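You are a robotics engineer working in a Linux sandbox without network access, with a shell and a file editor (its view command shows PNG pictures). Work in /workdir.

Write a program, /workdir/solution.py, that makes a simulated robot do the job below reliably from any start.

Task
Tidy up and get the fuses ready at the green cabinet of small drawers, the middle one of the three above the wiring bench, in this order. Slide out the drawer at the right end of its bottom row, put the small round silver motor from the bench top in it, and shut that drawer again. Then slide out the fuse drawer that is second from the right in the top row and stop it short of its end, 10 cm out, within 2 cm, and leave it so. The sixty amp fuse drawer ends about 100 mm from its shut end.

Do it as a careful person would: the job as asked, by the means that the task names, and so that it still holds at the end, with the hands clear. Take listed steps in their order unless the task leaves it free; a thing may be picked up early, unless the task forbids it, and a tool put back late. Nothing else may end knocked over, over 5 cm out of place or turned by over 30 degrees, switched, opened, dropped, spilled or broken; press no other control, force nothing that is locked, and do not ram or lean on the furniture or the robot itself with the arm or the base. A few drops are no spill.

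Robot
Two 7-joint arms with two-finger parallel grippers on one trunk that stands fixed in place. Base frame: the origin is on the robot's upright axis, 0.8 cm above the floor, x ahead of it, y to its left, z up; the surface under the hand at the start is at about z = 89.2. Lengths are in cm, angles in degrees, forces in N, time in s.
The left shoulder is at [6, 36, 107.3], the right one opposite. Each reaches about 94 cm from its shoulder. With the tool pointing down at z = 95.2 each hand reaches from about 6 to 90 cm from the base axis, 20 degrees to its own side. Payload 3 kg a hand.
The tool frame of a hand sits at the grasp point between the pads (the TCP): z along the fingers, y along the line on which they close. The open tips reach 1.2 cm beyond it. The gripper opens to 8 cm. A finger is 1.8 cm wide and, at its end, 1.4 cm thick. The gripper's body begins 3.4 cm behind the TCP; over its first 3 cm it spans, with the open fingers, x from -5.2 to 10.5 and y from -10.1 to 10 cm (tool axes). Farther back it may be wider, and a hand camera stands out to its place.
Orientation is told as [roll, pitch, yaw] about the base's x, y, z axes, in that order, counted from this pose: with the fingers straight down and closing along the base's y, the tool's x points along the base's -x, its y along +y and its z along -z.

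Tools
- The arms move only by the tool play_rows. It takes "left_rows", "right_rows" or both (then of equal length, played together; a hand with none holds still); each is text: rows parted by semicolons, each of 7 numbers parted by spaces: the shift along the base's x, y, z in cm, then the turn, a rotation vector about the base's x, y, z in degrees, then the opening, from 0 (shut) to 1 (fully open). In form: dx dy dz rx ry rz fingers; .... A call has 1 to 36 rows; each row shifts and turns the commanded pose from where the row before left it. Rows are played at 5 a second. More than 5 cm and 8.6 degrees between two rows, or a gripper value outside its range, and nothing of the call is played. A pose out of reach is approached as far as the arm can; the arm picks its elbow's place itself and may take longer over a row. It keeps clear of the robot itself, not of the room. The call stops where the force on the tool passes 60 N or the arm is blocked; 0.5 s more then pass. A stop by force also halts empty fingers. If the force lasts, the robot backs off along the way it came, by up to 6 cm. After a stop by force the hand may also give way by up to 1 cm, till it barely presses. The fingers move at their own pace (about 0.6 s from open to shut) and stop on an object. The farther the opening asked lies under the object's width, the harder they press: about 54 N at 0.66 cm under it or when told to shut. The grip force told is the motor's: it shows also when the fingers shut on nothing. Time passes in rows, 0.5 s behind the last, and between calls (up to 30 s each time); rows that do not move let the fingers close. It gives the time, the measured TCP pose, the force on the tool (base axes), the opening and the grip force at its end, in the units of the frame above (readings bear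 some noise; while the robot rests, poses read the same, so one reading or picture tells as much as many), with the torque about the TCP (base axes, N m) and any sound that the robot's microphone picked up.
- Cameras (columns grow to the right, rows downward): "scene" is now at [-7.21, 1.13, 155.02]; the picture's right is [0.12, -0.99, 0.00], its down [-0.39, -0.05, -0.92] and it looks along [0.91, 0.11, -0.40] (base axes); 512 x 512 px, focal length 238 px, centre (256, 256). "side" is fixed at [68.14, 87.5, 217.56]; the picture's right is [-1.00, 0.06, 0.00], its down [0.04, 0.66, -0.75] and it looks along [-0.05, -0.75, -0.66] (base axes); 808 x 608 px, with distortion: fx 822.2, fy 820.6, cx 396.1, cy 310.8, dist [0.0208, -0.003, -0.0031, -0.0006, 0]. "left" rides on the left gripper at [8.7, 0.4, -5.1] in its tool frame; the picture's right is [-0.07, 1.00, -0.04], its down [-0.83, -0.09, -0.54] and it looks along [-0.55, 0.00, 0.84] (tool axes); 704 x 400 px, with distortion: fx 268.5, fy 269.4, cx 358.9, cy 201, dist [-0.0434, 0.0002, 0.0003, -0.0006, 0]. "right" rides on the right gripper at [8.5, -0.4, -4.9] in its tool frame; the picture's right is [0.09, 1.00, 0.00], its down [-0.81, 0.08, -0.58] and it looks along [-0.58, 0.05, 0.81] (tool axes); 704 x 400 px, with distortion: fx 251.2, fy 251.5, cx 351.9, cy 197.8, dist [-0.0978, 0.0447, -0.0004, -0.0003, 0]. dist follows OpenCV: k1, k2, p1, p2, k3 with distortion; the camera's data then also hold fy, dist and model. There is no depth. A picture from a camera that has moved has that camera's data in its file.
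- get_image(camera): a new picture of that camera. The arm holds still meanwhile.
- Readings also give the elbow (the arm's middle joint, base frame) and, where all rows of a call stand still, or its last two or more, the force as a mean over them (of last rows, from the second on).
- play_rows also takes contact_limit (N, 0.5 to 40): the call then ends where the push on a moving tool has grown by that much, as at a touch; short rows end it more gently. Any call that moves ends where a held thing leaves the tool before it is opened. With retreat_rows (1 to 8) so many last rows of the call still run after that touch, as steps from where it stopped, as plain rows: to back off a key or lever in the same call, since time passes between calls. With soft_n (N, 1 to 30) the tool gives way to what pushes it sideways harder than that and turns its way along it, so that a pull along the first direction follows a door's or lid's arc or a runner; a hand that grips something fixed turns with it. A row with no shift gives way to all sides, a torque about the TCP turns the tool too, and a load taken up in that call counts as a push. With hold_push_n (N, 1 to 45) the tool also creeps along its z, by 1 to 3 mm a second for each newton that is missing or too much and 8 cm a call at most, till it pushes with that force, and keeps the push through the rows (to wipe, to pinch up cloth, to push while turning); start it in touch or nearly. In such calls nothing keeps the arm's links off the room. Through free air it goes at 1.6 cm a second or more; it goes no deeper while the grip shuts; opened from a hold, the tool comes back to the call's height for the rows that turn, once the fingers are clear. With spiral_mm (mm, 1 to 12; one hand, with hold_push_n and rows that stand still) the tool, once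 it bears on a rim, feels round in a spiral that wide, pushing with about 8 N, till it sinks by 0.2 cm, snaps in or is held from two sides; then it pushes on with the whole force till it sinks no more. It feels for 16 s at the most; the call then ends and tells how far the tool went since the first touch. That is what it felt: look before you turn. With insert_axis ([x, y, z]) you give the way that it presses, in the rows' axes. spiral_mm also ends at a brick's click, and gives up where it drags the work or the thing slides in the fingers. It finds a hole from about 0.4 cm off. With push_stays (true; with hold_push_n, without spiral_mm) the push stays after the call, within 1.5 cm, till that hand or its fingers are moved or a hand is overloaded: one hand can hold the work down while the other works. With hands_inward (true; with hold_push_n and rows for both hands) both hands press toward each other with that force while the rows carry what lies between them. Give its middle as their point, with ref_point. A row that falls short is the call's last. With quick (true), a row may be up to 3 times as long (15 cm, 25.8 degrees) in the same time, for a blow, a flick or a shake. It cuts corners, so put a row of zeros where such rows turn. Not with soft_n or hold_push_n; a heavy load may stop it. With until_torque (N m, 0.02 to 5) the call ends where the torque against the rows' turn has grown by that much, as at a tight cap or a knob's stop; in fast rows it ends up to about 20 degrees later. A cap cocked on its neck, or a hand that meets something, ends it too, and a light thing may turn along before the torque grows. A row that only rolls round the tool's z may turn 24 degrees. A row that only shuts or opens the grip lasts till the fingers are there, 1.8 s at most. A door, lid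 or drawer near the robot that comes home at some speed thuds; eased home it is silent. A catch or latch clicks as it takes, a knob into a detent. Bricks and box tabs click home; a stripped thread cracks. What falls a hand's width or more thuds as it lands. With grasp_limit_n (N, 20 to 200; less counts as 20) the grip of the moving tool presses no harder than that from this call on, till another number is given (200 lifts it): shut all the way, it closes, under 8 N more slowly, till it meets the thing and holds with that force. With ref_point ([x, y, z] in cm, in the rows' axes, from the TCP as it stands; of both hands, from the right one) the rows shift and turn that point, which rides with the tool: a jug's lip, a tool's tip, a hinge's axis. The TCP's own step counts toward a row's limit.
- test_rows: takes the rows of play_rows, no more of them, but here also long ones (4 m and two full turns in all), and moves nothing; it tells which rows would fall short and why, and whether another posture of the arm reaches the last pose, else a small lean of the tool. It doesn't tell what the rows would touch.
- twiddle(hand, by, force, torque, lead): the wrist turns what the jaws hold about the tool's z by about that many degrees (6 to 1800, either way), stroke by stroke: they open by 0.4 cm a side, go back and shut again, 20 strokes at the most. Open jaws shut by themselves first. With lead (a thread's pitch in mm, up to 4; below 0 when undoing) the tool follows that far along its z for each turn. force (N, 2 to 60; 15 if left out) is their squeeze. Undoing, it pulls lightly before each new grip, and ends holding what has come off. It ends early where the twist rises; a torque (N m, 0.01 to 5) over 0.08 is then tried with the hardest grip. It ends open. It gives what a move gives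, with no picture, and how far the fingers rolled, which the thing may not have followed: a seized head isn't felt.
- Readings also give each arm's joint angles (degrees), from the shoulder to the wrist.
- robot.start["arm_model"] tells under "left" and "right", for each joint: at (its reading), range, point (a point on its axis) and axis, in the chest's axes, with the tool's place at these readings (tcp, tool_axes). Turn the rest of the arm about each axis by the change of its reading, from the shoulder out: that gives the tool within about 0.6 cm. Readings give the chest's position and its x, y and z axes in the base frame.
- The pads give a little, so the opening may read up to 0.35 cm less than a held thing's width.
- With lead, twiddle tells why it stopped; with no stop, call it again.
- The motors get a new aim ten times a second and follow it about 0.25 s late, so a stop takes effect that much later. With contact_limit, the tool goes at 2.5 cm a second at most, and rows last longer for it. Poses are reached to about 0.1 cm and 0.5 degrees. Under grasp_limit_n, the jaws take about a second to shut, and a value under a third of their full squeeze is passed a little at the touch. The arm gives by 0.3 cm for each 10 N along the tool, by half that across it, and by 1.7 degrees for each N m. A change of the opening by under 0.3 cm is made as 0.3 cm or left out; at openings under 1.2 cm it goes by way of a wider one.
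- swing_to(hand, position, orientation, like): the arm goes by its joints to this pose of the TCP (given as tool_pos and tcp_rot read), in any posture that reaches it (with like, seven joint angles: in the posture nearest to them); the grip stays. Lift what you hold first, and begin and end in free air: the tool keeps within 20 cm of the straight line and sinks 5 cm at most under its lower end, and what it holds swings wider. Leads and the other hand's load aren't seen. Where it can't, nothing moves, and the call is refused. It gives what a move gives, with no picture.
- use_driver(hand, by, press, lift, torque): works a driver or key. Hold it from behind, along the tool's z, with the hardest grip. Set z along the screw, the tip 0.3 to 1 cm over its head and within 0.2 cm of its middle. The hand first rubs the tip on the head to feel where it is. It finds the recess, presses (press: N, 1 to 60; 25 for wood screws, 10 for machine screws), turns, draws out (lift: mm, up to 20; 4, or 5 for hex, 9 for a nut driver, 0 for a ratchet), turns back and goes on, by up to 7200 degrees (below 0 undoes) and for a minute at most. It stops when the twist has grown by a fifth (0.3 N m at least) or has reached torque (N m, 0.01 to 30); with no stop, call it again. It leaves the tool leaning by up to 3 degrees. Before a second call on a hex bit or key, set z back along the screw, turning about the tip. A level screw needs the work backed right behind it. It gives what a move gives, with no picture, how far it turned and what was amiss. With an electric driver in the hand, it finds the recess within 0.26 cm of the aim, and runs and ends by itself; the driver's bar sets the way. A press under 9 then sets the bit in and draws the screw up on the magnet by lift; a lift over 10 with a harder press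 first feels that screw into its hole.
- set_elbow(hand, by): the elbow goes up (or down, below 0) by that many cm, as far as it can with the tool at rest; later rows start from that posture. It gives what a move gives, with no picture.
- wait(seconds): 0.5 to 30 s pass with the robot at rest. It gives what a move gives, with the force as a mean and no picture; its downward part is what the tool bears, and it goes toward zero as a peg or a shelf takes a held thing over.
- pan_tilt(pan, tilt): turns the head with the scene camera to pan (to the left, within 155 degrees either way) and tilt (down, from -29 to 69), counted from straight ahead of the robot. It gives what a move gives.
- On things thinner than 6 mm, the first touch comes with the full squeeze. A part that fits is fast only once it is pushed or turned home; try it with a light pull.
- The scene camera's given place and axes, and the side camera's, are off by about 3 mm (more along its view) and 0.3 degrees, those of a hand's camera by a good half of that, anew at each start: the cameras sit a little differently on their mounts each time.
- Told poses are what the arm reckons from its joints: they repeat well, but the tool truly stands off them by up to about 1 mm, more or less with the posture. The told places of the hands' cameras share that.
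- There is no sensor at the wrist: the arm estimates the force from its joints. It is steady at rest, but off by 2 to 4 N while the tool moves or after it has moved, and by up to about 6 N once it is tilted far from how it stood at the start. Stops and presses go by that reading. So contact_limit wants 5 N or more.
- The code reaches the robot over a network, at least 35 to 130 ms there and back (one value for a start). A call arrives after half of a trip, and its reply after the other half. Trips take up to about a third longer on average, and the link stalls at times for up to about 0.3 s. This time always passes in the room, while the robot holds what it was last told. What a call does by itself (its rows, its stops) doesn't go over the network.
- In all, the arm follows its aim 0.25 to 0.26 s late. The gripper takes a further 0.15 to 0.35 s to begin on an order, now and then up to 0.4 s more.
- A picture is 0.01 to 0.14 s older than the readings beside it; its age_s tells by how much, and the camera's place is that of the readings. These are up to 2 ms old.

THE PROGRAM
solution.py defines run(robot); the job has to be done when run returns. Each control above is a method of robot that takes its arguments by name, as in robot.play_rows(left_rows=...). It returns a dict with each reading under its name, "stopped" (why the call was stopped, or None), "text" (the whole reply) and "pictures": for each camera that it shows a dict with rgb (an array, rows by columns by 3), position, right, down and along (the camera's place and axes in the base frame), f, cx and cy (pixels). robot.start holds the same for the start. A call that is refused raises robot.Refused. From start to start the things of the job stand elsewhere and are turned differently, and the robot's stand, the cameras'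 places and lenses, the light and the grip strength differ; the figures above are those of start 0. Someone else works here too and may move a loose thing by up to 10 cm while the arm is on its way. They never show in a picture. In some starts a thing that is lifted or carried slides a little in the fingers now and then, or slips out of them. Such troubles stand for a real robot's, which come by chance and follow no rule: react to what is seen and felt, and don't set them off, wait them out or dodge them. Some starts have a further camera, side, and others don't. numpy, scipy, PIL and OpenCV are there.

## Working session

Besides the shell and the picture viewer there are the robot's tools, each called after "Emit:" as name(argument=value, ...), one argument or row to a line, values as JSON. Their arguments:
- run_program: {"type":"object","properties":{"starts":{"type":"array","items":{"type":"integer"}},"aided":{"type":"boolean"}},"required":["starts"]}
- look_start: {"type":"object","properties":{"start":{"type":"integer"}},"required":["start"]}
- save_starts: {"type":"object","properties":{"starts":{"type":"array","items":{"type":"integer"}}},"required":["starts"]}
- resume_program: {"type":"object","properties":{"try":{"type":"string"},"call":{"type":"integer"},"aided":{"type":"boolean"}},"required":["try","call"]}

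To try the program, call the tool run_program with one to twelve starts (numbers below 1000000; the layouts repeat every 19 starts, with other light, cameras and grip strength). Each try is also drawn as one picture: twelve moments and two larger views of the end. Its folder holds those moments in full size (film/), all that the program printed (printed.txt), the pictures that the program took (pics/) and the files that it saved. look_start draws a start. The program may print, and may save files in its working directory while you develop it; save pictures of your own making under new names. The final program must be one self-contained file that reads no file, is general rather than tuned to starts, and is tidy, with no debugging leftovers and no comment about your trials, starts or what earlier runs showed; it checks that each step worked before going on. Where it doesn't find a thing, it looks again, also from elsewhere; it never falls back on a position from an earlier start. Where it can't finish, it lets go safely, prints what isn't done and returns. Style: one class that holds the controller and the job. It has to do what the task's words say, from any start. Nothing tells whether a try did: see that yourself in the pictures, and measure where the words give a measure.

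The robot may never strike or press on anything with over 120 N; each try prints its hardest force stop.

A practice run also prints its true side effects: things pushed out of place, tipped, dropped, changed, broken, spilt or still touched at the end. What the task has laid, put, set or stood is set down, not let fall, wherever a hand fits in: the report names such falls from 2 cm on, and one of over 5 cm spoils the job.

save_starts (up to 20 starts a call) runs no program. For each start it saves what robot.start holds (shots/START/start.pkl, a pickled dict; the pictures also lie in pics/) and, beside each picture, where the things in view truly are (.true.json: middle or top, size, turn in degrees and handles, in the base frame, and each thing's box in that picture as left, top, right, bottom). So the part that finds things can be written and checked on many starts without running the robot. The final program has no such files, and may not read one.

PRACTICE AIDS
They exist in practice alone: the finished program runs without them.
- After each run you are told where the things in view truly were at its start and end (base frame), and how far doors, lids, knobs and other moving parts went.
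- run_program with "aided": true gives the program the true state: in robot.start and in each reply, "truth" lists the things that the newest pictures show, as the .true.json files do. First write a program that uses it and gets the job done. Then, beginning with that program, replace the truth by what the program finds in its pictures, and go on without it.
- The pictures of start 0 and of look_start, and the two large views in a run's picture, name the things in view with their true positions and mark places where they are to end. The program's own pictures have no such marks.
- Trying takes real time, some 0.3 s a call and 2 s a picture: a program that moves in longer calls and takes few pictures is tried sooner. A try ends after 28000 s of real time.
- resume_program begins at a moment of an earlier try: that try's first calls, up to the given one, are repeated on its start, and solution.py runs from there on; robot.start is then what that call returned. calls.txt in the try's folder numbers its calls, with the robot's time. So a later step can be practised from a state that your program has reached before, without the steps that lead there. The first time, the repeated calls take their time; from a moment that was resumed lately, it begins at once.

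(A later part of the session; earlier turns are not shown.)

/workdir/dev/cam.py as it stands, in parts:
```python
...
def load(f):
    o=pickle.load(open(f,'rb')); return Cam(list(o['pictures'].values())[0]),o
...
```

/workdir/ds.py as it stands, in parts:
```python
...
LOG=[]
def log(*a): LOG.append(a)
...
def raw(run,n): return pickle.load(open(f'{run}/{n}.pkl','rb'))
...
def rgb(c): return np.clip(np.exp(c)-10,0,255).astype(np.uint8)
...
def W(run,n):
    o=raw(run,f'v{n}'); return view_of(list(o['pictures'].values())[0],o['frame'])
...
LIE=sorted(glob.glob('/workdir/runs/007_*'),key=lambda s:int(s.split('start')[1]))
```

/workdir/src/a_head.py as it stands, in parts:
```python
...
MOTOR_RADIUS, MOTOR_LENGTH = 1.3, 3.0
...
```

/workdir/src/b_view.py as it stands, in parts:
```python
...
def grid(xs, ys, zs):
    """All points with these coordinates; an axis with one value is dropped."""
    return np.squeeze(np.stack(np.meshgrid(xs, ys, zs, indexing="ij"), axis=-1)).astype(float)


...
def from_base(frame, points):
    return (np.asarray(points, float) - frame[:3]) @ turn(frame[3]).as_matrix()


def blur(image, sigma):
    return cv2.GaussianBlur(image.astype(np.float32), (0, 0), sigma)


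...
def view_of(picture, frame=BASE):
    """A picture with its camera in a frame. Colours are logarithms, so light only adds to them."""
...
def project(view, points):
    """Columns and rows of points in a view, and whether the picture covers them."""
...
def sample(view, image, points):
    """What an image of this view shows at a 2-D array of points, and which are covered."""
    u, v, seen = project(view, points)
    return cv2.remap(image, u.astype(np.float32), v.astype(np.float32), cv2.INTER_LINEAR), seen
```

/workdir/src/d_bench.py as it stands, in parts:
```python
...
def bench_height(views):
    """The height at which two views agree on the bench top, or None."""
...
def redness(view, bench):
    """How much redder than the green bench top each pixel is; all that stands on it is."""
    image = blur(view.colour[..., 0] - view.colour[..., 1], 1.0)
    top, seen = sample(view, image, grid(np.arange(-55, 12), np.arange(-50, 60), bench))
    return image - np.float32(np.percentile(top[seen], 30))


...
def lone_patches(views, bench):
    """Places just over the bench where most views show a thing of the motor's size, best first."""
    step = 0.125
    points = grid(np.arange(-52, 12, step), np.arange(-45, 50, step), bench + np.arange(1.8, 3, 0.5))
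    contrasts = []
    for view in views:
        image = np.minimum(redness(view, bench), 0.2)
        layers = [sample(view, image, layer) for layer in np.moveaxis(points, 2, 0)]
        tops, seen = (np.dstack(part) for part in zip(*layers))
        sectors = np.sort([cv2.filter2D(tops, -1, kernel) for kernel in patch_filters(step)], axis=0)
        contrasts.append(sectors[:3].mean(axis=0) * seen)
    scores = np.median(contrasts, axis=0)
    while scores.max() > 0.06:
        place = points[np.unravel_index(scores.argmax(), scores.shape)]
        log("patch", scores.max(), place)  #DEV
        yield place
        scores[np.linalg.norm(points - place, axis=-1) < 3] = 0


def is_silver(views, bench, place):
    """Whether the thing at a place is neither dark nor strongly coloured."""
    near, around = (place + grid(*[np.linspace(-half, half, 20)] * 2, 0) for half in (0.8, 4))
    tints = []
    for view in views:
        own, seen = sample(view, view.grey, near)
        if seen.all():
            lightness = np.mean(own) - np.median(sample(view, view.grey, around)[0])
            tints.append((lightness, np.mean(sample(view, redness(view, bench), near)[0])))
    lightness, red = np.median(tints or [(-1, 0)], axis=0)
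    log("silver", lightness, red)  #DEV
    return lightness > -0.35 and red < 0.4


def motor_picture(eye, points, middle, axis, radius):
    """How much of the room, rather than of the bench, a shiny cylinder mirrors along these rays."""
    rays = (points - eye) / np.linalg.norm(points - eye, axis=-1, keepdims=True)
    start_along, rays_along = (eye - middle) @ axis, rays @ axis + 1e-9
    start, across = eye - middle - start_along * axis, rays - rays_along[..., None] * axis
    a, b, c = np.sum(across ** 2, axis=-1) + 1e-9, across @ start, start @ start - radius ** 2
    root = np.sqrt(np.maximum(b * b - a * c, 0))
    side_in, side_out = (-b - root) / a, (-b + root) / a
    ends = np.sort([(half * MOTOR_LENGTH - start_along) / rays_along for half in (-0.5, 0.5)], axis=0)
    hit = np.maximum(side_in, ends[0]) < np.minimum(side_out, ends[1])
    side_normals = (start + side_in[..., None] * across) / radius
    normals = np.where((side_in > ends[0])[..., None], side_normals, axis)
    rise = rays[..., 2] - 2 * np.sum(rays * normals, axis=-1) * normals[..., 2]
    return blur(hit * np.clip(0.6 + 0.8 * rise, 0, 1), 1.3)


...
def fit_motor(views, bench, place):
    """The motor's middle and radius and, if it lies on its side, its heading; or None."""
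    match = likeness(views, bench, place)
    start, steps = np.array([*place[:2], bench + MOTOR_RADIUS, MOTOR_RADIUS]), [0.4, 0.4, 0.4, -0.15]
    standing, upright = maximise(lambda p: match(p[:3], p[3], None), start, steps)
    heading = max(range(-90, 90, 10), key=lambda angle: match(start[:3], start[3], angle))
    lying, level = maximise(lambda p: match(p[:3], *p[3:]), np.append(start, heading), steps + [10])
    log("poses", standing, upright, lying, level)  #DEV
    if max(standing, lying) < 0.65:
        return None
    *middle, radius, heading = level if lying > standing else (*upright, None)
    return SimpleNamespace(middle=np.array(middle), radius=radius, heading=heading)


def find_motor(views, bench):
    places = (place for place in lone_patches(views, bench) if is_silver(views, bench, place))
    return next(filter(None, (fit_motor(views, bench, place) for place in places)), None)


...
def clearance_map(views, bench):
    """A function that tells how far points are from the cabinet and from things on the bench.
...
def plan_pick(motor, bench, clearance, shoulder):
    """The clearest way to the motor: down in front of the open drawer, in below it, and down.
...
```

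```bash
cd /workdir && python st.py 010
```

```text
38 [0.4, -0.2, 0.4, -0.1] grn 0.060 emin 129 sw [-10, -12, 45, 23] F8 out ['0.12 0.96', '12.96 0.97', '12.96 0.96', '-0.08 0.95', '0.6 0.96', '10.16 0.98'] patch ['0.160'] pose ['0.96/0.87'] plan ['[-0,15,0.0] [-20,4.21,-19.05] -3.92 2.38 2'] still ['0.98 [0.44, 0.04]'] add ['16.15'] ['force on the tool [-7.6,-0.04,0.71]', 'force on the tool [0.02,0.13,0.01]']
39 [-0.3, 0.2, -0.2, 0.0] grn 0.060 emin 131 sw [-19, -11, 61, 18] F13 out ['2.76 0.96', '13.08 0.96', '13.04 0.97', '0.04 0.94', '0.08 0.95', '10.12 0.98'] patch ['0.138', '0.175'] pose ['0.94/0.9', '0.98/0.9'] plan ['[0,15,0.0] [-20,4.68,-17.75] -4.17 2.65 2', '[10,15,0.0] [-20,7.15,-17.75] -3.07 3.06 2'] still ['0.69 [-4.08, 0.47]', '0.98 [-0.14, 0.06]'] add ['21.65'] ['force on the tool [-7.6,-0.02,1.7]']
40 [0.2, -0.2, 0.3, 0.0] grn 0.050 emin 131 sw [-5, -12, 44, 18] F7 out ['0.08 0.96', '13.2 0.97', '13.36 0.99', '0.16 0.96', '0.16 0.94', '10.12 0.94'] patch ['0.185'] pose ['0.98/0.83'] plan ['[10,15,0.0] [-20,5.7,-18.85] -3.48 2.97 2'] still ['0.98 [0.43, 0.15]'] add ['20.78'] ['force on the tool [-7.67,0.04,0.79]', 'force on the tool [-0.08,0.18,0.06]']
41 [-0.2, -0.1, 0.4, 0.1] grn 0.060 emin 132 sw [-15, -10, 40, 3] F6 out ['2.68 0.97', '13.12 0.98', '13.2 0.98', '0.08 0.98', '0.36 0.95', '9.92 0.92'] patch ['0.154'] pose ['0.98/0.85'] plan ['[-30,15,0.0] [-20,3.55,-18.5] -3.51 2.73 2'] still ['0.98 [0.16, 0.08]'] add ['20.62'] ['force on the tool [-7.7,-0.06,1.03]', 'force on the tool [-0.1,0.05,0.03]']
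42 [0.3, 0.0, 0.3, -0.2] grn 0.060 emin 129 sw [-5, -13, 36, 26] F6 out ['0.0 0.92', '13.04 0.97', '12.92 0.96', '0.04 0.95', '0.36 0.9', '10.24 0.95'] patch ['0.167'] pose ['0.97/0.91'] plan ['[10,15,0.0] [-20,5.48,-18.7] -3.45 2.59 2'] still ['0.98 [0.35, -0.04]'] add ['16.98'] ['force on the tool [-7.6,0.04,1.24]', 'force on the tool [0.07,-0.0,-0.06]']
43 [0.0, -0.1, 0.4, 0.2] grn 0.060 emin 132 sw [-12, -12, 50, 27] F8 out ['2.56 0.95', '13.0 0.99', '13.12 0.99', '0.04 0.97', '0.0 0.95', '10.2 0.93'] patch ['0.147'] pose ['0.96/0.86'] plan ['[20,15,0.0] [-20,3.79,-18.6] -3.61 2.49 2'] still ['0.97 [0.31, 0.13]'] add ['21.61'] ['force on the tool [-7.54,-0.02,0.85]', 'force on the tool [-0.06,0.05,-0.05]']
44 [-0.3, 0.3, 0.3, -0.2] grn 0.060 emin 133 sw [-28, -12, 50, 2] F5 out ['2.64 0.99', '13.04 0.99', '13.2 0.96', '0.16 0.97', '0.08 0.97', '10.04 0.95'] patch ['0.162'] pose ['0.97/0.9'] plan ['[0,15,0.0] [-20,4.18,-18.2] -3.81 3.26 2'] still ['0.98 [0.07, 0.04]'] add ['19.09'] ['force on the tool [-7.61,0.05,1.5]', 'force on the tool [-0.1,-0.19,-0.02]']
45 [-0.2, -0.2, 0.4, 0.0] grn 0.060 emin 125 sw [-5, -12, 39, 31] F7 out ['2.6 0.94', '13.0 0.95', '13.16 0.97', '0.08 0.97', '0.0 0.95', '10.04 0.97'] patch ['0.160'] pose ['0.97/0.89'] plan ['[-0,15,0.0] [-20,4.76,-18.65] -4.15 2.89 2'] still ['0.98 [0.19, 0.04]'] add ['17.2'] ['force on the tool [-7.57,0.03,0.93]', 'force on the tool [-0.05,0.18,0.0]']
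```

View /workdir/runs/010_start38/film.png

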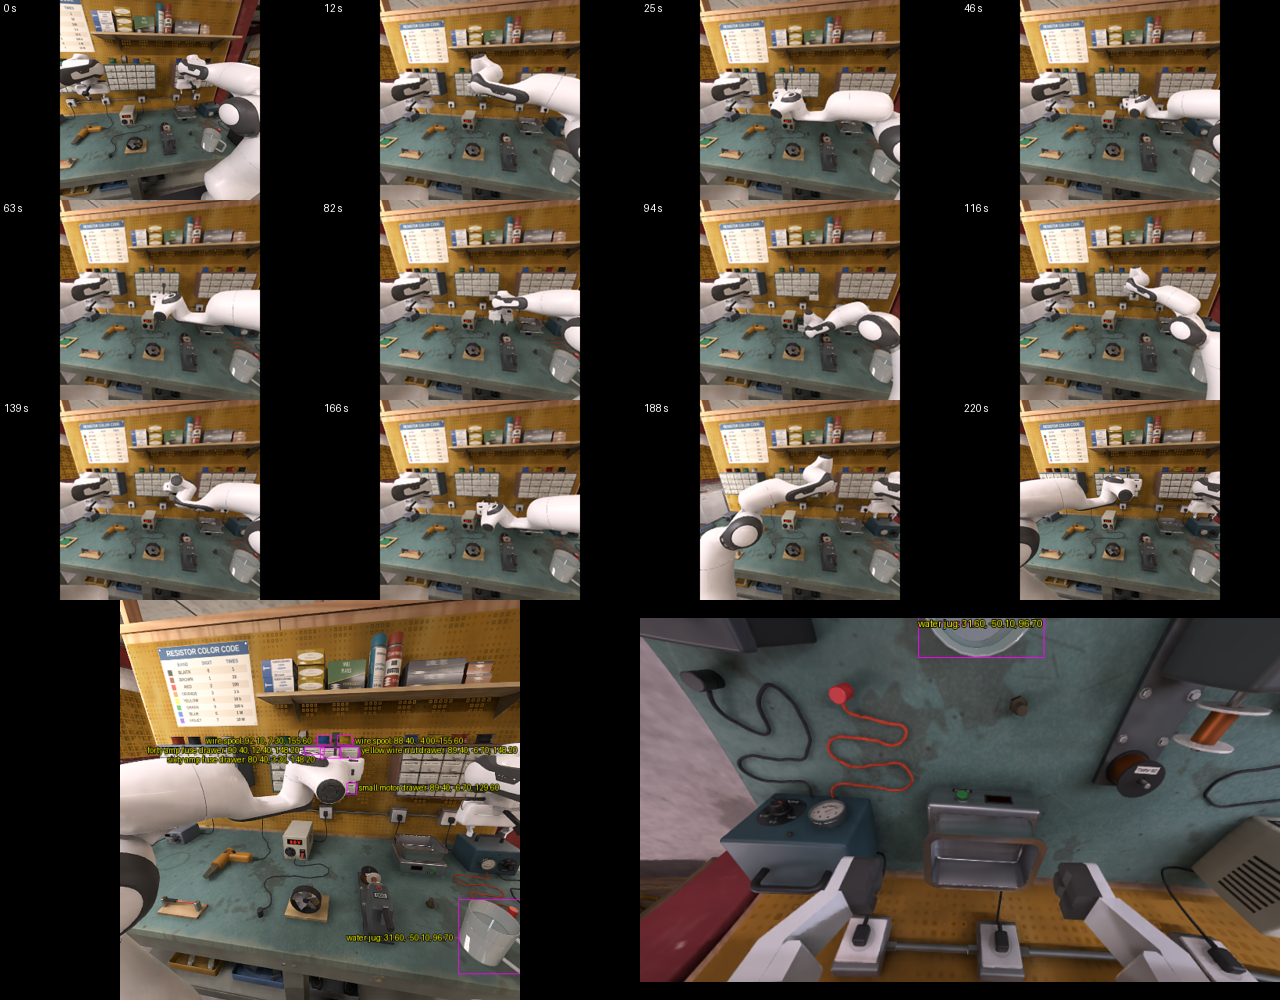

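Emit:
save_starts(
  starts=[1000,1001,1002,1003,1004,1005,1006,1007,1008,1009,1010,1011,1012,1013,1014,1015,1016,1017,1018,1019],
)

```text
shots/1000: start.pkl, pics/000_scene.true.json, pics/000_right.true.json, pics/000_left.true.json, pics/000_side.true.json
shots/1001: start.pkl, pics/000_scene.true.json, pics/000_right.true.json, pics/000_left.true.json, pics/000_side.true.json
shots/1002: start.pkl, pics/000_scene.true.json, pics/000_right.true.json, pics/000_left.true.json, pics/000_side.true.json
shots/1003: start.pkl, pics/000_scene.true.json, pics/000_right.true.json, pics/000_left.true.json, pics/000_side.true.json
shots/1004: start.pkl, pics/000_scene.true.json, pics/000_right.true.json, pics/000_left.true.json, pics/000_side.true.json
shots/1005: start.pkl, pics/000_scene.true.json, pics/000_right.true.json, pics/000_left.true.json, pics/000_side.true.json
shots/1006: start.pkl, pics/000_scene.true.json, pics/000_right.true.json, pics/000_left.true.json, pics/000_side.true.json
shots/1007: start.pkl, pics/000_scene.true.json, pics/000_right.true.json, pics/000_left.true.json, pics/000_side.true.json
shots/1008: start.pkl, pics/000_scene.true.json, pics/000_right.true.json, pics/000_left.true.json, pics/000_side.true.json
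shots/1009: start.pkl, pics/000_scene.true.json, pics/000_right.true.json, pics/000_left.true.json, pics/000_side.true.json
shots/1010: start.pkl, pics/000_scene.true.json, pics/000_right.true.json, pics/000_left.true.json, pics/000_side.true.json
shots/1011: start.pkl, pics/000_scene.true.json, pics/000_right.true.json, pics/000_left.true.json, pics/000_side.true.json
shots/1012: start.pkl, pics/000_scene.true.json, pics/000_right.true.json, pics/000_left.true.json, pics/000_side.true.json
shots/1013: start.pkl, pics/000_scene.true.json, pics/000_right.true.json, pics/000_left.true.json, pics/000_side.true.json
shots/1014: start.pkl, pics/000_scene.true.json, pics/000_right.true.json, pics/000_left.true.json, pics/000_side.true.json
shots/1015: start.pkl, pics/000_scene.true.json, pics/000_right.true.json, pics/000_left.true.json, pics/000_side.true.json
shots/1016: start.pkl, pics/000_scene.true.json, pics/000_right.true.json, pics/000_left.true.json, pics/000_side.true.json
shots/1017: start.pkl, pics/000_scene.true.json, pics/000_right.true.json, pics/000_left.true.json, pics/000_side.true.json
shots/1018: start.pkl, pics/000_scene.true.json, pics/000_right.true.json, pics/000_left.true.json, pics/000_side.true.json
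shots/1019: start.pkl, pics/000_scene.true.json, pics/000_right.true.json, pics/000_left.true.json, pics/000_side.true.json
```

```bash
cd /workdir && cat > tq.py <<'E'
import glob,json,sys
import numpy as np
for s in sorted(list(range(19))+list(range(1000,1020)),key=lambda s:(s%19,s)):
    T={}
    for f in glob.glob(f'shots/{s}/**/*.true.json',recursive=True):
        t=json.load(open(f)); t=t['things'] if isinstance(t,dict) else t
        for a in t:
            if a['name']=='small motor' and a['centre'][2]>120: continue
            T[a['name']]=a
    m=T.get('small motor')
    print(s%19,s,m and (m['centre'],m.get('tilt'),m.get('size')),[(n,a['now']) for n,a in T.items() if 'drawer' in n and abs(a.get('now',0))>0.05])
E
python tq.py
```

```text
0 0 ([65.2, -1.4, 90.7], 0, [2.7, 2.6, 3.1]) []
0 1007 ([65.2, -1.4, 90.7], 0, [2.7, 2.6, 3.1]) []
1 1 ([57.5, 6.8, 91.7], 0, [2.8, 2.7, 3.0]) [('small motor drawer', 2.64)]
1 1008 ([57.5, 6.8, 91.7], 0, [2.8, 2.7, 3.0]) [('small motor drawer', 2.64)]
2 2 ([64.4, -3.1, 91.6], 0, [2.4, 2.4, 3.2]) []
2 1009 ([64.4, -3.1, 91.6], 0, [2.4, 2.4, 3.2]) []
3 3 ([60.9, 10.8, 92.3], 0, [2.8, 2.7, 3.0]) [('small motor drawer', 2.63)]
3 1010 ([60.9, 10.8, 92.3], 0, [2.8, 2.7, 3.0]) [('small motor drawer', 2.63)]
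4 4 ([67.5, -2.2, 91.6], 0, [2.8, 2.7, 2.8]) []
4 1011 ([67.5, -2.2, 91.6], 0, [2.8, 2.7, 2.8]) []
5 5 ([60.6, -3.4, 91.3], 0, [2.8, 2.7, 3.2]) [('small motor drawer', 2.53)]
5 1012 ([60.6, -3.4, 91.3], 0, [2.8, 2.7, 3.2]) [('small motor drawer', 2.53)]
6 6 ([62.4, 7.9, 90.5], 0, [2.6, 2.6, 2.9]) [('small motor drawer', 2.51)]
6 1013 ([62.4, 7.9, 90.5], 0, [2.6, 2.6, 2.9]) [('small motor drawer', 2.51)]
7 7 ([66.0, -6.1, 91.6], 0, [2.6, 2.5, 3.0]) [('small motor drawer', 2.58)]
7 1014 ([66.0, -6.1, 91.6], 0, [2.6, 2.5, 3.0]) [('small motor drawer', 2.58)]
8 8 ([62.7, 2.1, 90.5], 0, [2.4, 2.4, 3.0]) [('small motor drawer', 2.52)]
8 1015 ([62.7, 2.1, 90.5], 0, [2.4, 2.4, 3.0]) [('small motor drawer', 2.52)]
9 9 ([63.8, 11.9, 92.0], 0, [2.7, 2.6, 3.2]) []
9 1016 ([63.8, 11.9, 92.0], 0, [2.7, 2.6, 3.2]) []
10 10 ([63.6, -0.5, 91.7], 0, [2.8, 2.7, 3.2]) [('small motor drawer', 2.54)]
10 1017 ([63.6, -0.5, 91.7], 0, [2.8, 2.7, 3.2]) [('small motor drawer', 2.54)]
11 11 ([62.4, 2.7, 92.2], 0, [2.7, 2.6, 2.9]) [('small motor drawer', 2.52)]
11 1018 ([62.4, 2.7, 92.2], 0, [2.7, 2.6, 2.9]) [('small motor drawer', 2.52)]
12 12 ([55.8, 4.6, 91.4], 0, [2.8, 2.7, 2.8]) [('small motor drawer', 2.57)]
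12 1000 ([55.8, 4.6, 91.4], 0, [2.8, 2.7, 2.8]) [('small motor drawer', 2.57)]
12 1019 ([55.8, 4.6, 91.4], 0, [2.8, 2.7, 2.8]) [('small motor drawer', 2.57)]
13 13 ([64.4, 1.5, 91.9], 0, [2.7, 2.7, 3.2]) [('small motor drawer', 2.56)]
13 1001 ([64.4, 1.5, 91.9], 0, [2.7, 2.7, 3.2]) [('small motor drawer', 2.56)]
14 14 ([65.4, -7.6, 91.2], 0, [2.8, 2.7, 3.0]) [('small motor drawer', 2.57)]
14 1002 ([65.4, -7.6, 91.2], 0, [2.8, 2.7, 3.0]) [('small motor drawer', 2.57)]
15 15 ([63.5, -2.2, 90.6], 0, [2.4, 2.4, 3.1]) [('small motor drawer', 2.61)]
15 1003 ([63.5, -2.2, 90.6], 0, [2.4, 2.4, 3.1]) [('small motor drawer', 2.61)]
16 16 ([69.7, 7.6, 90.8], 0, [2.5, 2.5, 3.1]) [('small motor drawer', 2.54)]
16 1004 ([69.7, 7.6, 90.8], 0, [2.5, 2.5, 3.1]) [('small motor drawer', 2.54)]
17 17 ([58.2, -3.5, 91.3], 0, [2.6, 2.5, 3.2]) [('small motor drawer', 2.62)]
17 1005 ([58.2, -3.5, 91.3], 0, [2.6, 2.5, 3.2]) [('small motor drawer', 2.62)]
18 18 ([62.8, -7.1, 90.8], 0, [2.4, 2.3, 2.8]) [('small motor drawer', 2.52)]
18 1006 ([62.8, -7.1, 90.8], 0, [2.4, 2.3, 2.8]) [('small motor drawer', 2.52)]
```

```bash
cd /workdir && grep -l -i "left the tool" runs/*/log.txt runs/*/printed.txt runs/*/calls.txt 2>/dev/null; for f in $(grep -l -i "left the tool" runs/*/log.txt runs/*/printed.txt 2>/dev/null); do echo $f; grep -i -B1 -A2 "left the tool" $f | cut -c1-400; done
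```

```text
runs/004_start7/log.txt
runs/005_start9/log.txt
runs/004_start7/log.txt
grip right t59.1 [-16.17   4.32 -37.52] [-6.34019175 15.          0.        ] err 0.02 F [1.3, -1.0, -0.3] w 2.48 28.7 q [-2, 30, 32, 107, -37, 39, 59] e 131 
 right t60.6 [-17.12   4.25 -32.1 ] [-6.34019175 15.          0.        ] err 0.13 F [-0.1, 1.5, 0.6] w 0.0 22.6 q [-4, 23, 35, 108, -32, 43, 56] e 134 stopped in row 4 (right hand): the held thing left the tool; the commanded pose is now the
 right t62.7 [-22.99   2.02 -24.04] [-6.34019175 15.          0.        ] err 0.05 F [0.6, 0.5, -1.2] w 0.0 22.5 q [-10, 4, 40, 118, -16, 46, 47] e 138 
 right t65.6 [-2.199e+01 -1.000e-02  8.010e+00] [-6.34019175 30.          0.        ] err 0.02 F [-1.1, 0.4, -1.2] w 0.0 22.3 q [-9, -4, 38, 85, -15, 73, 36] e 139 
runs/005_start9/log.txt
 left t64.2 [-22.98   2.03 -23.98] [-5.7678889 15.         0.       ] err 0.04 F [0.4, 0.1, -1.3] w 2.55 41.0 q [69, 0, -41, 124, -9, 42, 27] e 139 
 left t66.4 [-22.22   0.51  -0.4 ] [-5.7678889 30.         0.       ] err 8.42 F [-0.4, 1.7, 2.3] w 0.0 31.6 q [70, -9, -35, 101, -19, 64, 33] e 140 stopped in row 9 (left hand): the held thing left the tool; the commanded pose is now the 
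 left t68.8 [-7.72 -0.02  7.8 ] [-5.7678889 32.         0.       ] err 0.02 F [-0.8, -0.5, 0.2] w 0.0 31.9 q [47, 28, -37, 47, 10, 77, 13] e 132 
down left t71.6 [-7.74  0.03  2.52] [-5.7678889 25.         0.       ] err 0.06 F [0.3, 1.2, 2.2] w 0.0 31.9 q [48, 27, -36, 54, 10, 77, 13] e 132 
```

```bash
cd /workdir && cat ds.py; ls tv*.py; ls runs | tr '\n' ' '; grep -n "PIC\|bench\|patch\|silver" runs/009_start27/log.txt | head -40
```

```text
import glob,pickle,time,sys,os
for f in sorted(glob.glob('/workdir/src/[a-f]_*.py')): exec(open(f).read())
LOG=[]
def log(*a): LOG.append(a)
from PIL import Image
np.set_printoptions(suppress=True,precision=2,linewidth=200)
def raw(run,n): return pickle.load(open(f'{run}/{n}.pkl','rb'))
def V(run,n,fr=None): return view_of(list(raw(run,n)['pictures'].values())[0],TF(run)[0] if fr is None else fr)
def TF(run):
    O,yaw,aj=pickle.load(open(f'{run}/frame.pkl','rb')); return np.append(O,yaw),aj
RUNS=sorted(glob.glob('/workdir/runs/005_*'),key=lambda s:int(s.split('start')[1]))
def rgb(c): return np.clip(np.exp(c)-10,0,255).astype(np.uint8)
def TM(run,n):
    m=[t for t in raw(run,n)['truth'] if t['name']=='small motor' and t['centre'][2]<120]
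    return (from_base(TF(run)[0],m[0]['centre']),m[0]) if m else (None,None)
def W(run,n):
    o=raw(run,f'v{n}'); return view_of(list(o['pictures'].values())[0],o['frame'])
def WM(run,n):
    o=raw(run,f'v{n}'); m=[t for t in o.get('truth',[]) if t['name']=='small motor' and t['centre'][2]<120]
    return (from_base(o['frame'],m[0]['centre']),m[0]) if m else (None,None)
LIE=sorted(glob.glob('/workdir/runs/007_*'),key=lambda s:int(s.split('start')[1]))
tv1.py
tv2.py
tv3.py
tv4.py
tv5.py
tv6.py
tv7.py
tv8.py
002_start3 003_start1 004_start4 004_start7 005_start0 005_start10 005_start11 005_start12 005_start13 005_start14 005_start2 005_start3 005_start5 005_start6 005_start8 005_start9 006_start11 006_start3 007_start0 007_start12 007_start2 007_start5 007_start6 007_start8 008_start10 008_start11 008_start7 008_start9 009_start10 009_start11 009_start27 009_start31 010_start38 010_start39 010_start40 010_start41 010_start42 010_start43 010_start44 010_start45 3:PIC 1
10:PIC 2
12:PIC 3
16:PIC 4
18:PIC 5
28:PIC 6
30:PIC 7
34:PIC 8
42:PIC 9
44:PIC 10
46:PIC 11
48:PIC 12
49:bench -40.15
50:patch 0.142 [-17.5, 5.62, -37.35]
51:silver 0.024 0.232
57:PIC 13
63:PIC 14
65:PIC 15
67:PIC 16
69:PIC 17
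70:bench -40.15
71:patch 0.192 [-20.25, -2.12, -37.35]
72:silver 0.087 0.248
78:PIC 18
98:PIC 19
102:PIC 20
104:PIC 21
114:PIC 22
116:PIC 23
128:PIC 24
130:PIC 25
140:PIC 26
142:PIC 27
```

```bash
cd /workdir && cat > tv9.py <<'E'
exec(open('ds.py').read())
import re
src=open('src/d_bench.py').read().replace('scores.max() > 0.06','scores.max() > 0.025'); exec(src)
def surveys():
    for run in sorted(glob.glob('runs/009_*')+glob.glob('runs/010_*')):
        L=open(run+'/log.txt').read().splitlines()
        for i,l in enumerate(L):
            if l.startswith('bench'):
                n=int(L[i-1].split()[1]); yield run,[W(run,k) for k in range(n-3,n+1)]
    for run in LIE:
        try: yield run,[W(run,k) for k in range(101,105)]
        except Exception as e: pass
for k,(run,vs) in enumerate(surveys()):
    if k%2!=int(sys.argv[1]): continue
    b=bench_height(vs[2:]); out=[]
    for p in itertools.islice(lone_patches(vs,b),6):
        sc=LOG[-1][1]; ok=is_silver(vs,b,p); s=LOG[-1][1:]; 
        if ok:
            fit_motor(vs,b,p); f=LOG[-1]; out.append('%.3f(%.0f,%.0f) l%.2f r%.2f fit %.2f/%.2f'%(sc,p[0],p[1],s[0],s[1],f[1],f[3]))
        else: out.append('[%.3f(%.0f,%.0f) l%.2f r%.2f]'%(sc,p[0],p[1],*s))
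    print(run[5:],' | '.join(out),flush=True)
E
(python tv9.py 0 > /tmp/a0 & python tv9.py 1 > /tmp/a1; wait); cat /tmp/a0 /tmp/a1 | sort
```

```text
009_start10 0.147(-17,4) l0.03 r0.24 fit 0.96/0.87 | [0.052(-32,-35) l-0.58 r0.25] | [0.036(-13,-37) l-1.19 r0.48] | [0.030(-15,50) l-0.55 r0.10]
009_start10 0.148(-23,3) l-0.01 r0.23 fit 0.97/0.91 | [0.050(-32,-35) l-0.56 r0.24] | [0.033(-15,50) l-0.58 r0.13] | [0.032(-13,-36) l-0.88 r0.35] | [0.026(-13,-40) l-1.23 r0.47] | 0.026(-32,-38) l-0.34 r0.23 fit 0.71/0.82
009_start11 0.127(-18,5) l-0.01 r0.17 fit 0.96/0.87 | [0.053(-32,-35) l-0.54 r0.21] | [0.042(-12,-37) l-1.34 r0.52] | [0.039(-12,-40) l-1.34 r0.49] | 0.028(-27,-8) l0.18 r0.15 fit -0.00/-0.00 | 0.027(-12,31) l0.03 r0.13 fit 0.63/0.72
009_start27 0.142(-18,6) l0.02 r0.23 fit 0.94/0.83 | [0.033(-12,-36) l-1.27 r0.70] | [0.027(-32,-34) l-0.46 r0.26]
009_start27 0.192(-20,-2) l0.09 r0.25 fit 0.98/0.82 | [0.033(-12,-36) l-1.01 r0.54] | 0.029(-14,-42) l-0.03 r0.14 fit 0.74/0.74
009_start31 0.157(-17,3) l0.01 r0.23 fit 0.96/0.90 | 0.048(-41,36) l-0.20 r0.18 fit 0.86/0.88 | [0.040(-12,-40) l-1.34 r0.54] | [0.039(-15,50) l-0.57 r0.15] | [0.035(-12,-37) l-1.12 r0.51] | [0.030(-31,-35) l-0.48 r0.26]
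009_start31 0.182(-23,0) l0.06 r0.23 fit 0.98/0.91 | 0.053(-41,36) l-0.20 r0.18 fit 0.87/0.86 | [0.041(-12,-37) l-1.15 r0.52] | [0.039(-12,-40) l-1.44 r0.58] | [0.032(-14,50) l-0.42 r0.08] | 0.029(-11,33) l0.09 r0.16 fit 0.58/0.64
010_start38 0.160(-17,4) l0.04 r0.24 fit 0.96/0.87 | [0.036(-13,-37) l-1.07 r0.51] | [0.033(-12,-40) l-1.27 r0.65] | 0.029(-35,-8) l0.16 r0.18 fit -0.00/-0.00 | 0.029(-28,-8) l0.18 r0.18 fit -0.00/-0.00 | [0.028(-32,-35) l-0.50 r0.26]
010_start39 0.138(-17,5) l-0.04 r0.20 fit 0.94/0.90 | 0.088(-39,36) l-0.21 r0.16 fit 0.82/0.85 | [0.041(-12,-37) l-1.20 r0.56] | [0.033(-31,-35) l-0.51 r0.22] | [0.032(-15,50) l-0.54 r0.14] | 0.030(-26,-8) l0.15 r0.17 fit -0.00/-0.00
010_start39 0.175(-12,-1) l-0.06 r0.23 fit 0.98/0.90 | 0.084(-39,36) l-0.22 r0.16 fit 0.83/0.86 | [0.040(-15,50) l-0.55 r0.16] | [0.040(-12,-37) l-1.22 r0.57] | [0.034(-31,-35) l-0.49 r0.22] | 0.033(-26,-8) l0.16 r0.17 fit -0.00/-0.00
010_start40 0.185(-14,2) l0.02 r0.24 fit 0.98/0.83 | [0.048(-28,-39) l-0.38 r0.22] | [0.039(-13,-37) l-1.10 r0.41] | [0.036(-30,-36) l-0.43 r0.23] | [0.036(-12,-40) l-1.32 r0.49] | 0.032(-12,32) l0.09 r0.17 fit 0.86/0.91
010_start41 0.154(-19,3) l0.04 r0.24 fit 0.98/0.85 | 0.055(-44,32) l-0.25 r0.19 fit 0.81/0.79 | [0.038(-15,50) l-0.52 r0.11] | [0.037(-33,34) l-0.39 r0.12] | 0.029(-12,30) l0.09 r0.17 fit 0.64/0.66 | [0.026(-32,-34) l-0.59 r0.28]
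010_start42 0.167(-15,2) l0.04 r0.24 fit 0.97/0.91 | [0.037(-13,-36) l-1.11 r0.54] | [0.033(-15,48) l-0.36 r0.07] | 0.029(-27,-8) l0.17 r0.18 fit -0.00/-0.00 | 0.029(-11,33) l-0.12 r0.18 fit 0.64/0.69
010_start43 0.147(-18,4) l0.05 r0.22 fit 0.96/0.86 | [0.032(-13,-37) l-1.08 r0.56] | [0.029(-32,-35) l-0.44 r0.25] | 0.028(-11,32) l0.05 r0.17 fit 0.80/0.85 | 0.027(-27,-8) l0.14 r0.19 fit -0.00/-0.00
010_start44 0.162(-13,4) l-0.11 r0.25 fit 0.97/0.90 | [0.037(-27,-35) l-0.47 r0.27] | 0.031(-28,-19) l0.35 r0.18 fit 0.60/0.66 | 0.028(-24,27) l-0.34 r0.08 fit 0.49/0.54 | 0.028(-11,31) l0.12 r0.18 fit 0.64/0.74 | [0.026(-25,-38) l-0.39 r0.24]
010_start45 0.160(-16,5) l0.09 r0.22 fit 0.97/0.89 | [0.046(-32,-34) l-0.51 r0.22] | [0.038(-13,-37) l-1.19 r0.37] | [0.029(-12,-40) l-1.15 r0.41] | 0.026(-27,-7) l0.20 r0.18 fit -0.00/-0.00
dir/runs/007_start0 0.121(-21,2) l0.40 r0.22 fit 0.86/0.94 | [0.048(-15,50) l-0.51 r0.14] | [0.030(-13,-36) l-0.96 r0.45] | [0.029(-14,46) l-0.38 r0.07] | [0.026(-32,-35) l-0.52 r0.28]
dir/runs/007_start12 0.168(-28,13) l0.28 r0.21 fit 0.91/0.96 | [0.033(-12,-36) l-1.00 r0.51] | 0.027(-21,32) l-0.24 r0.11 fit 0.51/0.61 | 0.026(-23,18) l-0.23 r0.05 fit 0.31/0.43 | 0.025(-21,9) l-0.30 r0.07 fit 0.38/0.52 | 0.025(-11,31) l0.13 r0.17 fit 0.68/0.74
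dir/runs/007_start2 0.153(-28,-2) l0.13 r0.23 fit 0.84/0.96 | [0.045(-15,50) l-0.53 r0.12] | [0.034(-13,-35) l-0.81 r0.37]
dir/runs/007_start5 0.124(-32,-1) l0.59 r0.17 fit 0.85/0.95 | [0.040(-12,-39) l-1.27 r0.44] | [0.037(-13,-36) l-1.16 r0.42] | [0.032(-32,-35) l-0.46 r0.23]
dir/runs/007_start6 0.101(-34,-5) l0.20 r0.20 fit 0.88/0.95 | 0.046(-42,37) l-0.26 r0.17 fit 0.83/0.82 | [0.037(-26,-35) l-0.52 r0.24] | [0.034(-15,50) l-0.61 r0.12] | 0.028(-12,30) l0.08 r0.14 fit 0.67/0.71
dir/runs/007_start8 0.148(-14,6) l0.01 r0.21 fit 0.85/0.97 | [0.041(-32,-34) l-0.57 r0.20] | [0.038(-13,-37) l-1.14 r0.54] | [0.037(-12,-40) l-1.42 r0.62] | 0.028(-27,-8) l0.12 r0.16 fit -0.00/-0.00
```

```bash
cd /workdir && cat > tv10.py <<'E'
exec(open('ds.py').read())
rows=[]
for run,pts in (('runs/010_start39',[(-17,5),(-39,36)]),('runs/010_start40',[(-14,2),(-12,32)]),('runs/010_start44',[(-13,4),(-27,-35)])):
    L=open(run+'/log.txt').read().splitlines()
    i=[i for i,l in enumerate(L) if l.startswith('bench')][0]; n=int(L[i-1].split()[1]); b=float(L[i].split()[1])
    vs=[W(run,k) for k in range(n-3,n+1)]
    for p in pts:
        g=np.array([*p,b+2.3])+grid(np.arange(6,-6,-0.06),np.arange(8,-8,-0.06),0)
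        rows.append(np.hstack([rgb(sample(v,v.colour,g)[0]) for v in vs]))
Image.fromarray(np.vstack(rows)).save('pics/a.png')
E
python tv10.py
```

```text
(no output)
```

View /workdir/pics/a.png

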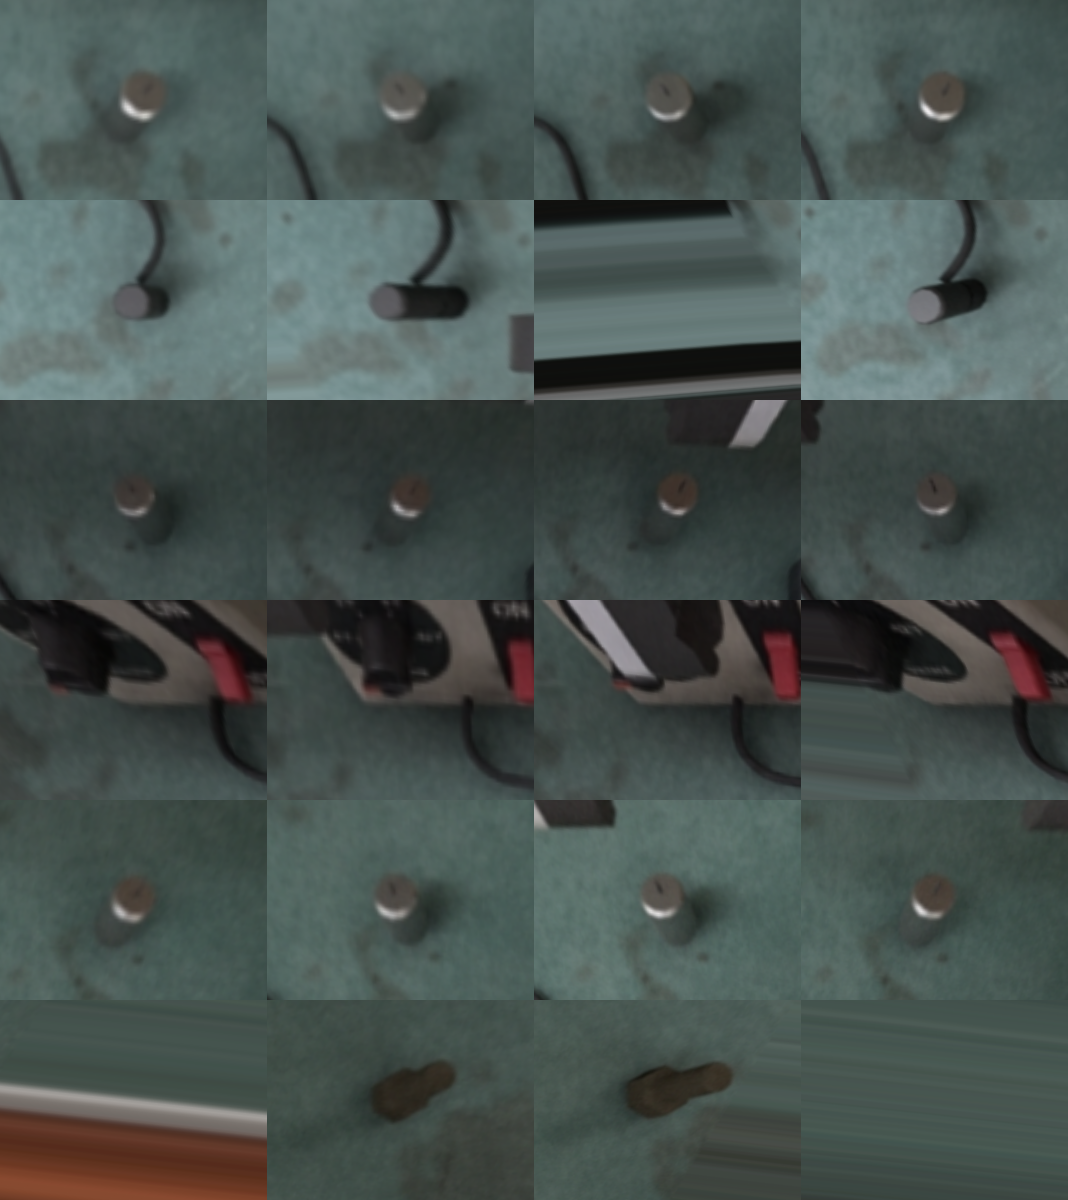

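```bash
cd /workdir && cat > tv11.py <<'E'
exec(open('ds.py').read())
src=open('src/d_bench.py').read().replace('scores.max() > 0.06','scores.max() > 0.03'); exec(src)
def surveys():
    for run in sorted(glob.glob('runs/008_*')+glob.glob('runs/009_*')+glob.glob('runs/010_*')):
        L=open(run+'/log.txt').read().splitlines()
        for i,l in enumerate(L):
            if l.startswith('bench'):
                n=int(L[i-1].split()[1]); yield run,[W(run,k) for k in range(n-3,n+1)]
    for run in LIE:
        try: yield run[9:],[W(run,k) for k in range(101,105)]
        except Exception as e: pass
def glint(views,bench,place):
    pts=place+grid(*[np.arange(-4,4.01,0.1)]*2,0); r=np.linalg.norm(pts-place,axis=-1); o=[]
    for v in views:
        g,seen=sample(v,v.grey,pts)
        if seen[r<2].all(): o.append(np.percentile(g[r<1.6],98)-np.median(g))
    return np.median(o)
if __name__=='__main__':
  for k,(run,vs) in enumerate(surveys()):
    if k%2!=int(sys.argv[1]): continue
    b=bench_height(vs[2:]); out=[]
    for p in itertools.islice(lone_patches(vs,b),6):
        sc=LOG[-1][1]; ok=is_silver(vs,b,p); s=LOG[-1][1:]
        if s[0]>-0.6: out.append('%.3f(%.0f,%.0f) l%.2f g%.2f'%(sc,p[0],p[1],s[0],glint(vs,b,p)))
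    print(run[5:],' | '.join(out),flush=True)
E
(python tv11.py 0 > /tmp/a0 & python tv11.py 1 > /tmp/a1; wait); cat /tmp/a0 /tmp/a1 | sort
```

```text
007_start0 0.121(-21,2) l0.40 g0.88 | 0.048(-15,50) l-0.51 g-0.11
007_start12 0.168(-28,13) l0.28 g0.41
007_start2 0.153(-28,-2) l0.13 g0.62 | 0.045(-15,50) l-0.53 g-0.17
007_start5 0.124(-32,-1) l0.59 g1.07 | 0.032(-32,-35) l-0.46 g-0.08
007_start6 0.101(-34,-5) l0.20 g0.43 | 0.046(-42,37) l-0.26 g0.07 | 0.037(-26,-35) l-0.52 g-0.25
007_start8 0.148(-14,6) l0.01 g0.56 | 0.041(-32,-34) l-0.57 g-0.08
008_start10 0.138(-17,4) l0.07 g0.68 | 0.047(-32,-35) l-0.57 g-0.33
008_start7 0.158(-16,4) l-0.00 g0.74 | 0.042(-32,-34) l-0.47 g-0.11
008_start9 0.148(-17,4) l-0.01 g0.69 | 0.038(-41,38) l-0.18 g0.09
009_start10 0.147(-17,4) l0.03 g0.73 | 0.052(-32,-35) l-0.58 g-0.11
009_start10 0.148(-23,3) l-0.01 g0.50 | 0.050(-32,-35) l-0.56 g-0.14 | 0.033(-15,50) l-0.58 g-0.06
009_start11 0.127(-18,5) l-0.01 g0.65 | 0.053(-32,-35) l-0.54 g-0.13
009_start27 0.142(-18,6) l0.02 g0.66
009_start27 0.192(-20,-2) l0.09 g0.69
009_start31 0.157(-17,3) l0.01 g0.65 | 0.048(-41,36) l-0.20 g0.04 | 0.039(-15,50) l-0.57 g-0.21
009_start31 0.182(-23,0) l0.06 g0.57 | 0.053(-41,36) l-0.20 g0.04 | 0.032(-14,50) l-0.42 g0.02
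010_start38 0.160(-17,4) l0.04 g0.69
010_start39 0.138(-17,5) l-0.04 g0.67 | 0.088(-39,36) l-0.21 g0.07 | 0.033(-31,-35) l-0.51 g-0.15 | 0.032(-15,50) l-0.54 g-0.29 | 0.030(-26,-8) l0.15 g0.45
010_start39 0.175(-12,-1) l-0.06 g0.81 | 0.084(-39,36) l-0.22 g0.08 | 0.040(-15,50) l-0.55 g-0.28 | 0.034(-31,-35) l-0.49 g-0.12 | 0.033(-26,-8) l0.16 g0.40
010_start40 0.185(-14,2) l0.02 g0.72 | 0.048(-28,-39) l-0.38 g0.03 | 0.036(-30,-36) l-0.43 g-0.03 | 0.032(-12,32) l0.09 g0.29
010_start41 0.154(-19,3) l0.04 g0.76 | 0.055(-44,32) l-0.25 g0.06 | 0.038(-15,50) l-0.52 g-0.08 | 0.037(-33,34) l-0.39 g0.08
010_start42 0.167(-15,2) l0.04 g0.77 | 0.033(-15,48) l-0.36 g0.10
010_start43 0.147(-18,4) l0.05 g0.73
010_start44 0.162(-13,4) l-0.11 g0.68 | 0.037(-27,-35) l-0.47 g-0.07 | 0.031(-28,-19) l0.35 g0.69
010_start45 0.160(-16,5) l0.09 g0.66 | 0.046(-32,-34) l-0.51 g-0.06
```

```bash
cd /workdir && python - <<'E'
p='src/d_bench.py'; s=open(p).read()
a=s.index('def is_silver'); b=s.index('def motor_picture')
s=s[:a]+'''def is_silver(views, bench, place):
    """Whether the thing at a place glints and has no strong colour."""
    points = place + grid(np.arange(-4, 4, 0.1), np.arange(-4, 4, 0.1), 0)
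    out = np.linalg.norm(points - place, axis=-1) / MOTOR_RADIUS
    looks = []
    for view in views:
        grey, seen = sample(view, view.grey, points)
        red, _ = sample(view, redness(view, bench), points)
        if seen[out < 1.25].all():
            glint = np.percentile(grey[out < 1.25], 98) - np.median(grey)
            looks.append((glint, red[out < 0.7].mean()))
    glint, tint = np.median(looks or [(0, 0)], axis=0)
    log("silver", glint, tint)  #DEV
    return glint > 0.25 and tint < 0.4


'''+s[b:]
s=s.replace('scores.max() > 0.06','scores.max() > 0.045').replace('max(standing, lying) < 0.65','max(standing, lying) < 0.75')
open(p,'w').write(s)
E
cat > tv12.py <<'E'
exec(open('ds.py').read())
import copy
run=sys.argv[1]
L=open(run+'/log.txt').read().splitlines()
i=[i for i,l in enumerate(L) if l.startswith('bench')][0]; n=int(L[i-1].split()[1]); b=float(L[i].split()[1]); hand=L[i-2].split()[1]
vs=[W(run,k) for k in range(n-3,n+1)]; fr=raw(run,f'v{n}')['frame']
head=view_of(list(raw(run,'v1')['pictures'].values())[0],fr)
m=find_motor(vs,b); cl=clearance_map(vs+[head],b); sh=from_base(fr,(6,36*(1 if hand=='l' else -1),107.3))
top=np.array([*m.middle[:2],b+2.6])
def paste(v,d):
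    v=copy.copy(v); c=v.colour.copy(); h,w=v.grey.shape
    sq=np.array([(-2,-2,0),(2,-2,0),(2,2,0),(-2,2,0)],float)
    P=lambda p:np.stack(project(v,p)[:2],-1).astype(np.float32)
    ring=lambda r:np.array([(r*np.cos(a),r*np.sin(a),z) for a in np.linspace(0,6.28,30) for z in (0.4,-0.6)])
    def mask(p,r):
        k=np.zeros((h,w),np.float32); cv2.fillConvexPoly(k,cv2.convexHull(np.rint(P(p+ring(r))*16).astype(np.int32)),1,shift=4); return blur(k,0.8)[...,None]
    H=cv2.getPerspectiveTransform(P(top+(-5,-1,0)+sq),P(top+sq)); k=mask(top,2.2); c=c*(1-k)+k*cv2.warpPerspective(v.colour,H,(w,h))
    H=cv2.getPerspectiveTransform(P(top+sq),P(top+d+sq)); k=mask(top+d,1.5); c=c*(1-k)+k*cv2.warpPerspective(v.colour,H,(w,h))
    v.colour=c; v.grey=c.mean(2); return v
R=np.arange(-12,12.1,3)
g=np.array([*top[:2],b+2.6])+grid(np.arange(20,-20,-0.06),np.arange(20,-20,-0.06),0)
im=np.ascontiguousarray(rgb(np.mean([sample(v,v.colour,g)[0] for v in vs[2:]],0)+0.3))
for dx in R:
    for dy in R:
        d=np.array([dx,dy,0]); p=top+d
        if cl(np.array([[*p[:2],b+1]]))[0]<1.5: continue
        LOG.clear(); f=find_motor([paste(v,d) for v in vs],b)
        ok=f is not None and np.linalg.norm(f.middle[:2]-p[:2])<0.6
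        mm=SimpleNamespace(middle=np.array([*p[:2],b+1.5]),radius=1.3,heading=None); plan_pick(mm,b,cl,sh); c=LOG[-1][4]
        px=(int((20-dy)/0.06),int((20-dx)/0.06))
        cv2.circle(im,px,20,((0,255,0) if f.heading is None else (255,255,0)) if ok else (255,0,0) if f is None else (255,0,255),2); cv2.putText(im,'%.1f'%c,(px[0]-16,px[1]+4),0,0.45,(255,255,255),1)
Image.fromarray(im).save(sys.argv[2])
E
(python tv12.py runs/010_start39 /tmp/m0.png & python tv12.py runs/010_start40 /tmp/m1.png; wait); python -c "
from PIL import Image; import numpy as np
Image.fromarray(np.hstack([np.array(Image.open(f'/tmp/m{i}.png')) for i in (0,1)])).save('pics/a.png')"
```

```text
(no output)
```

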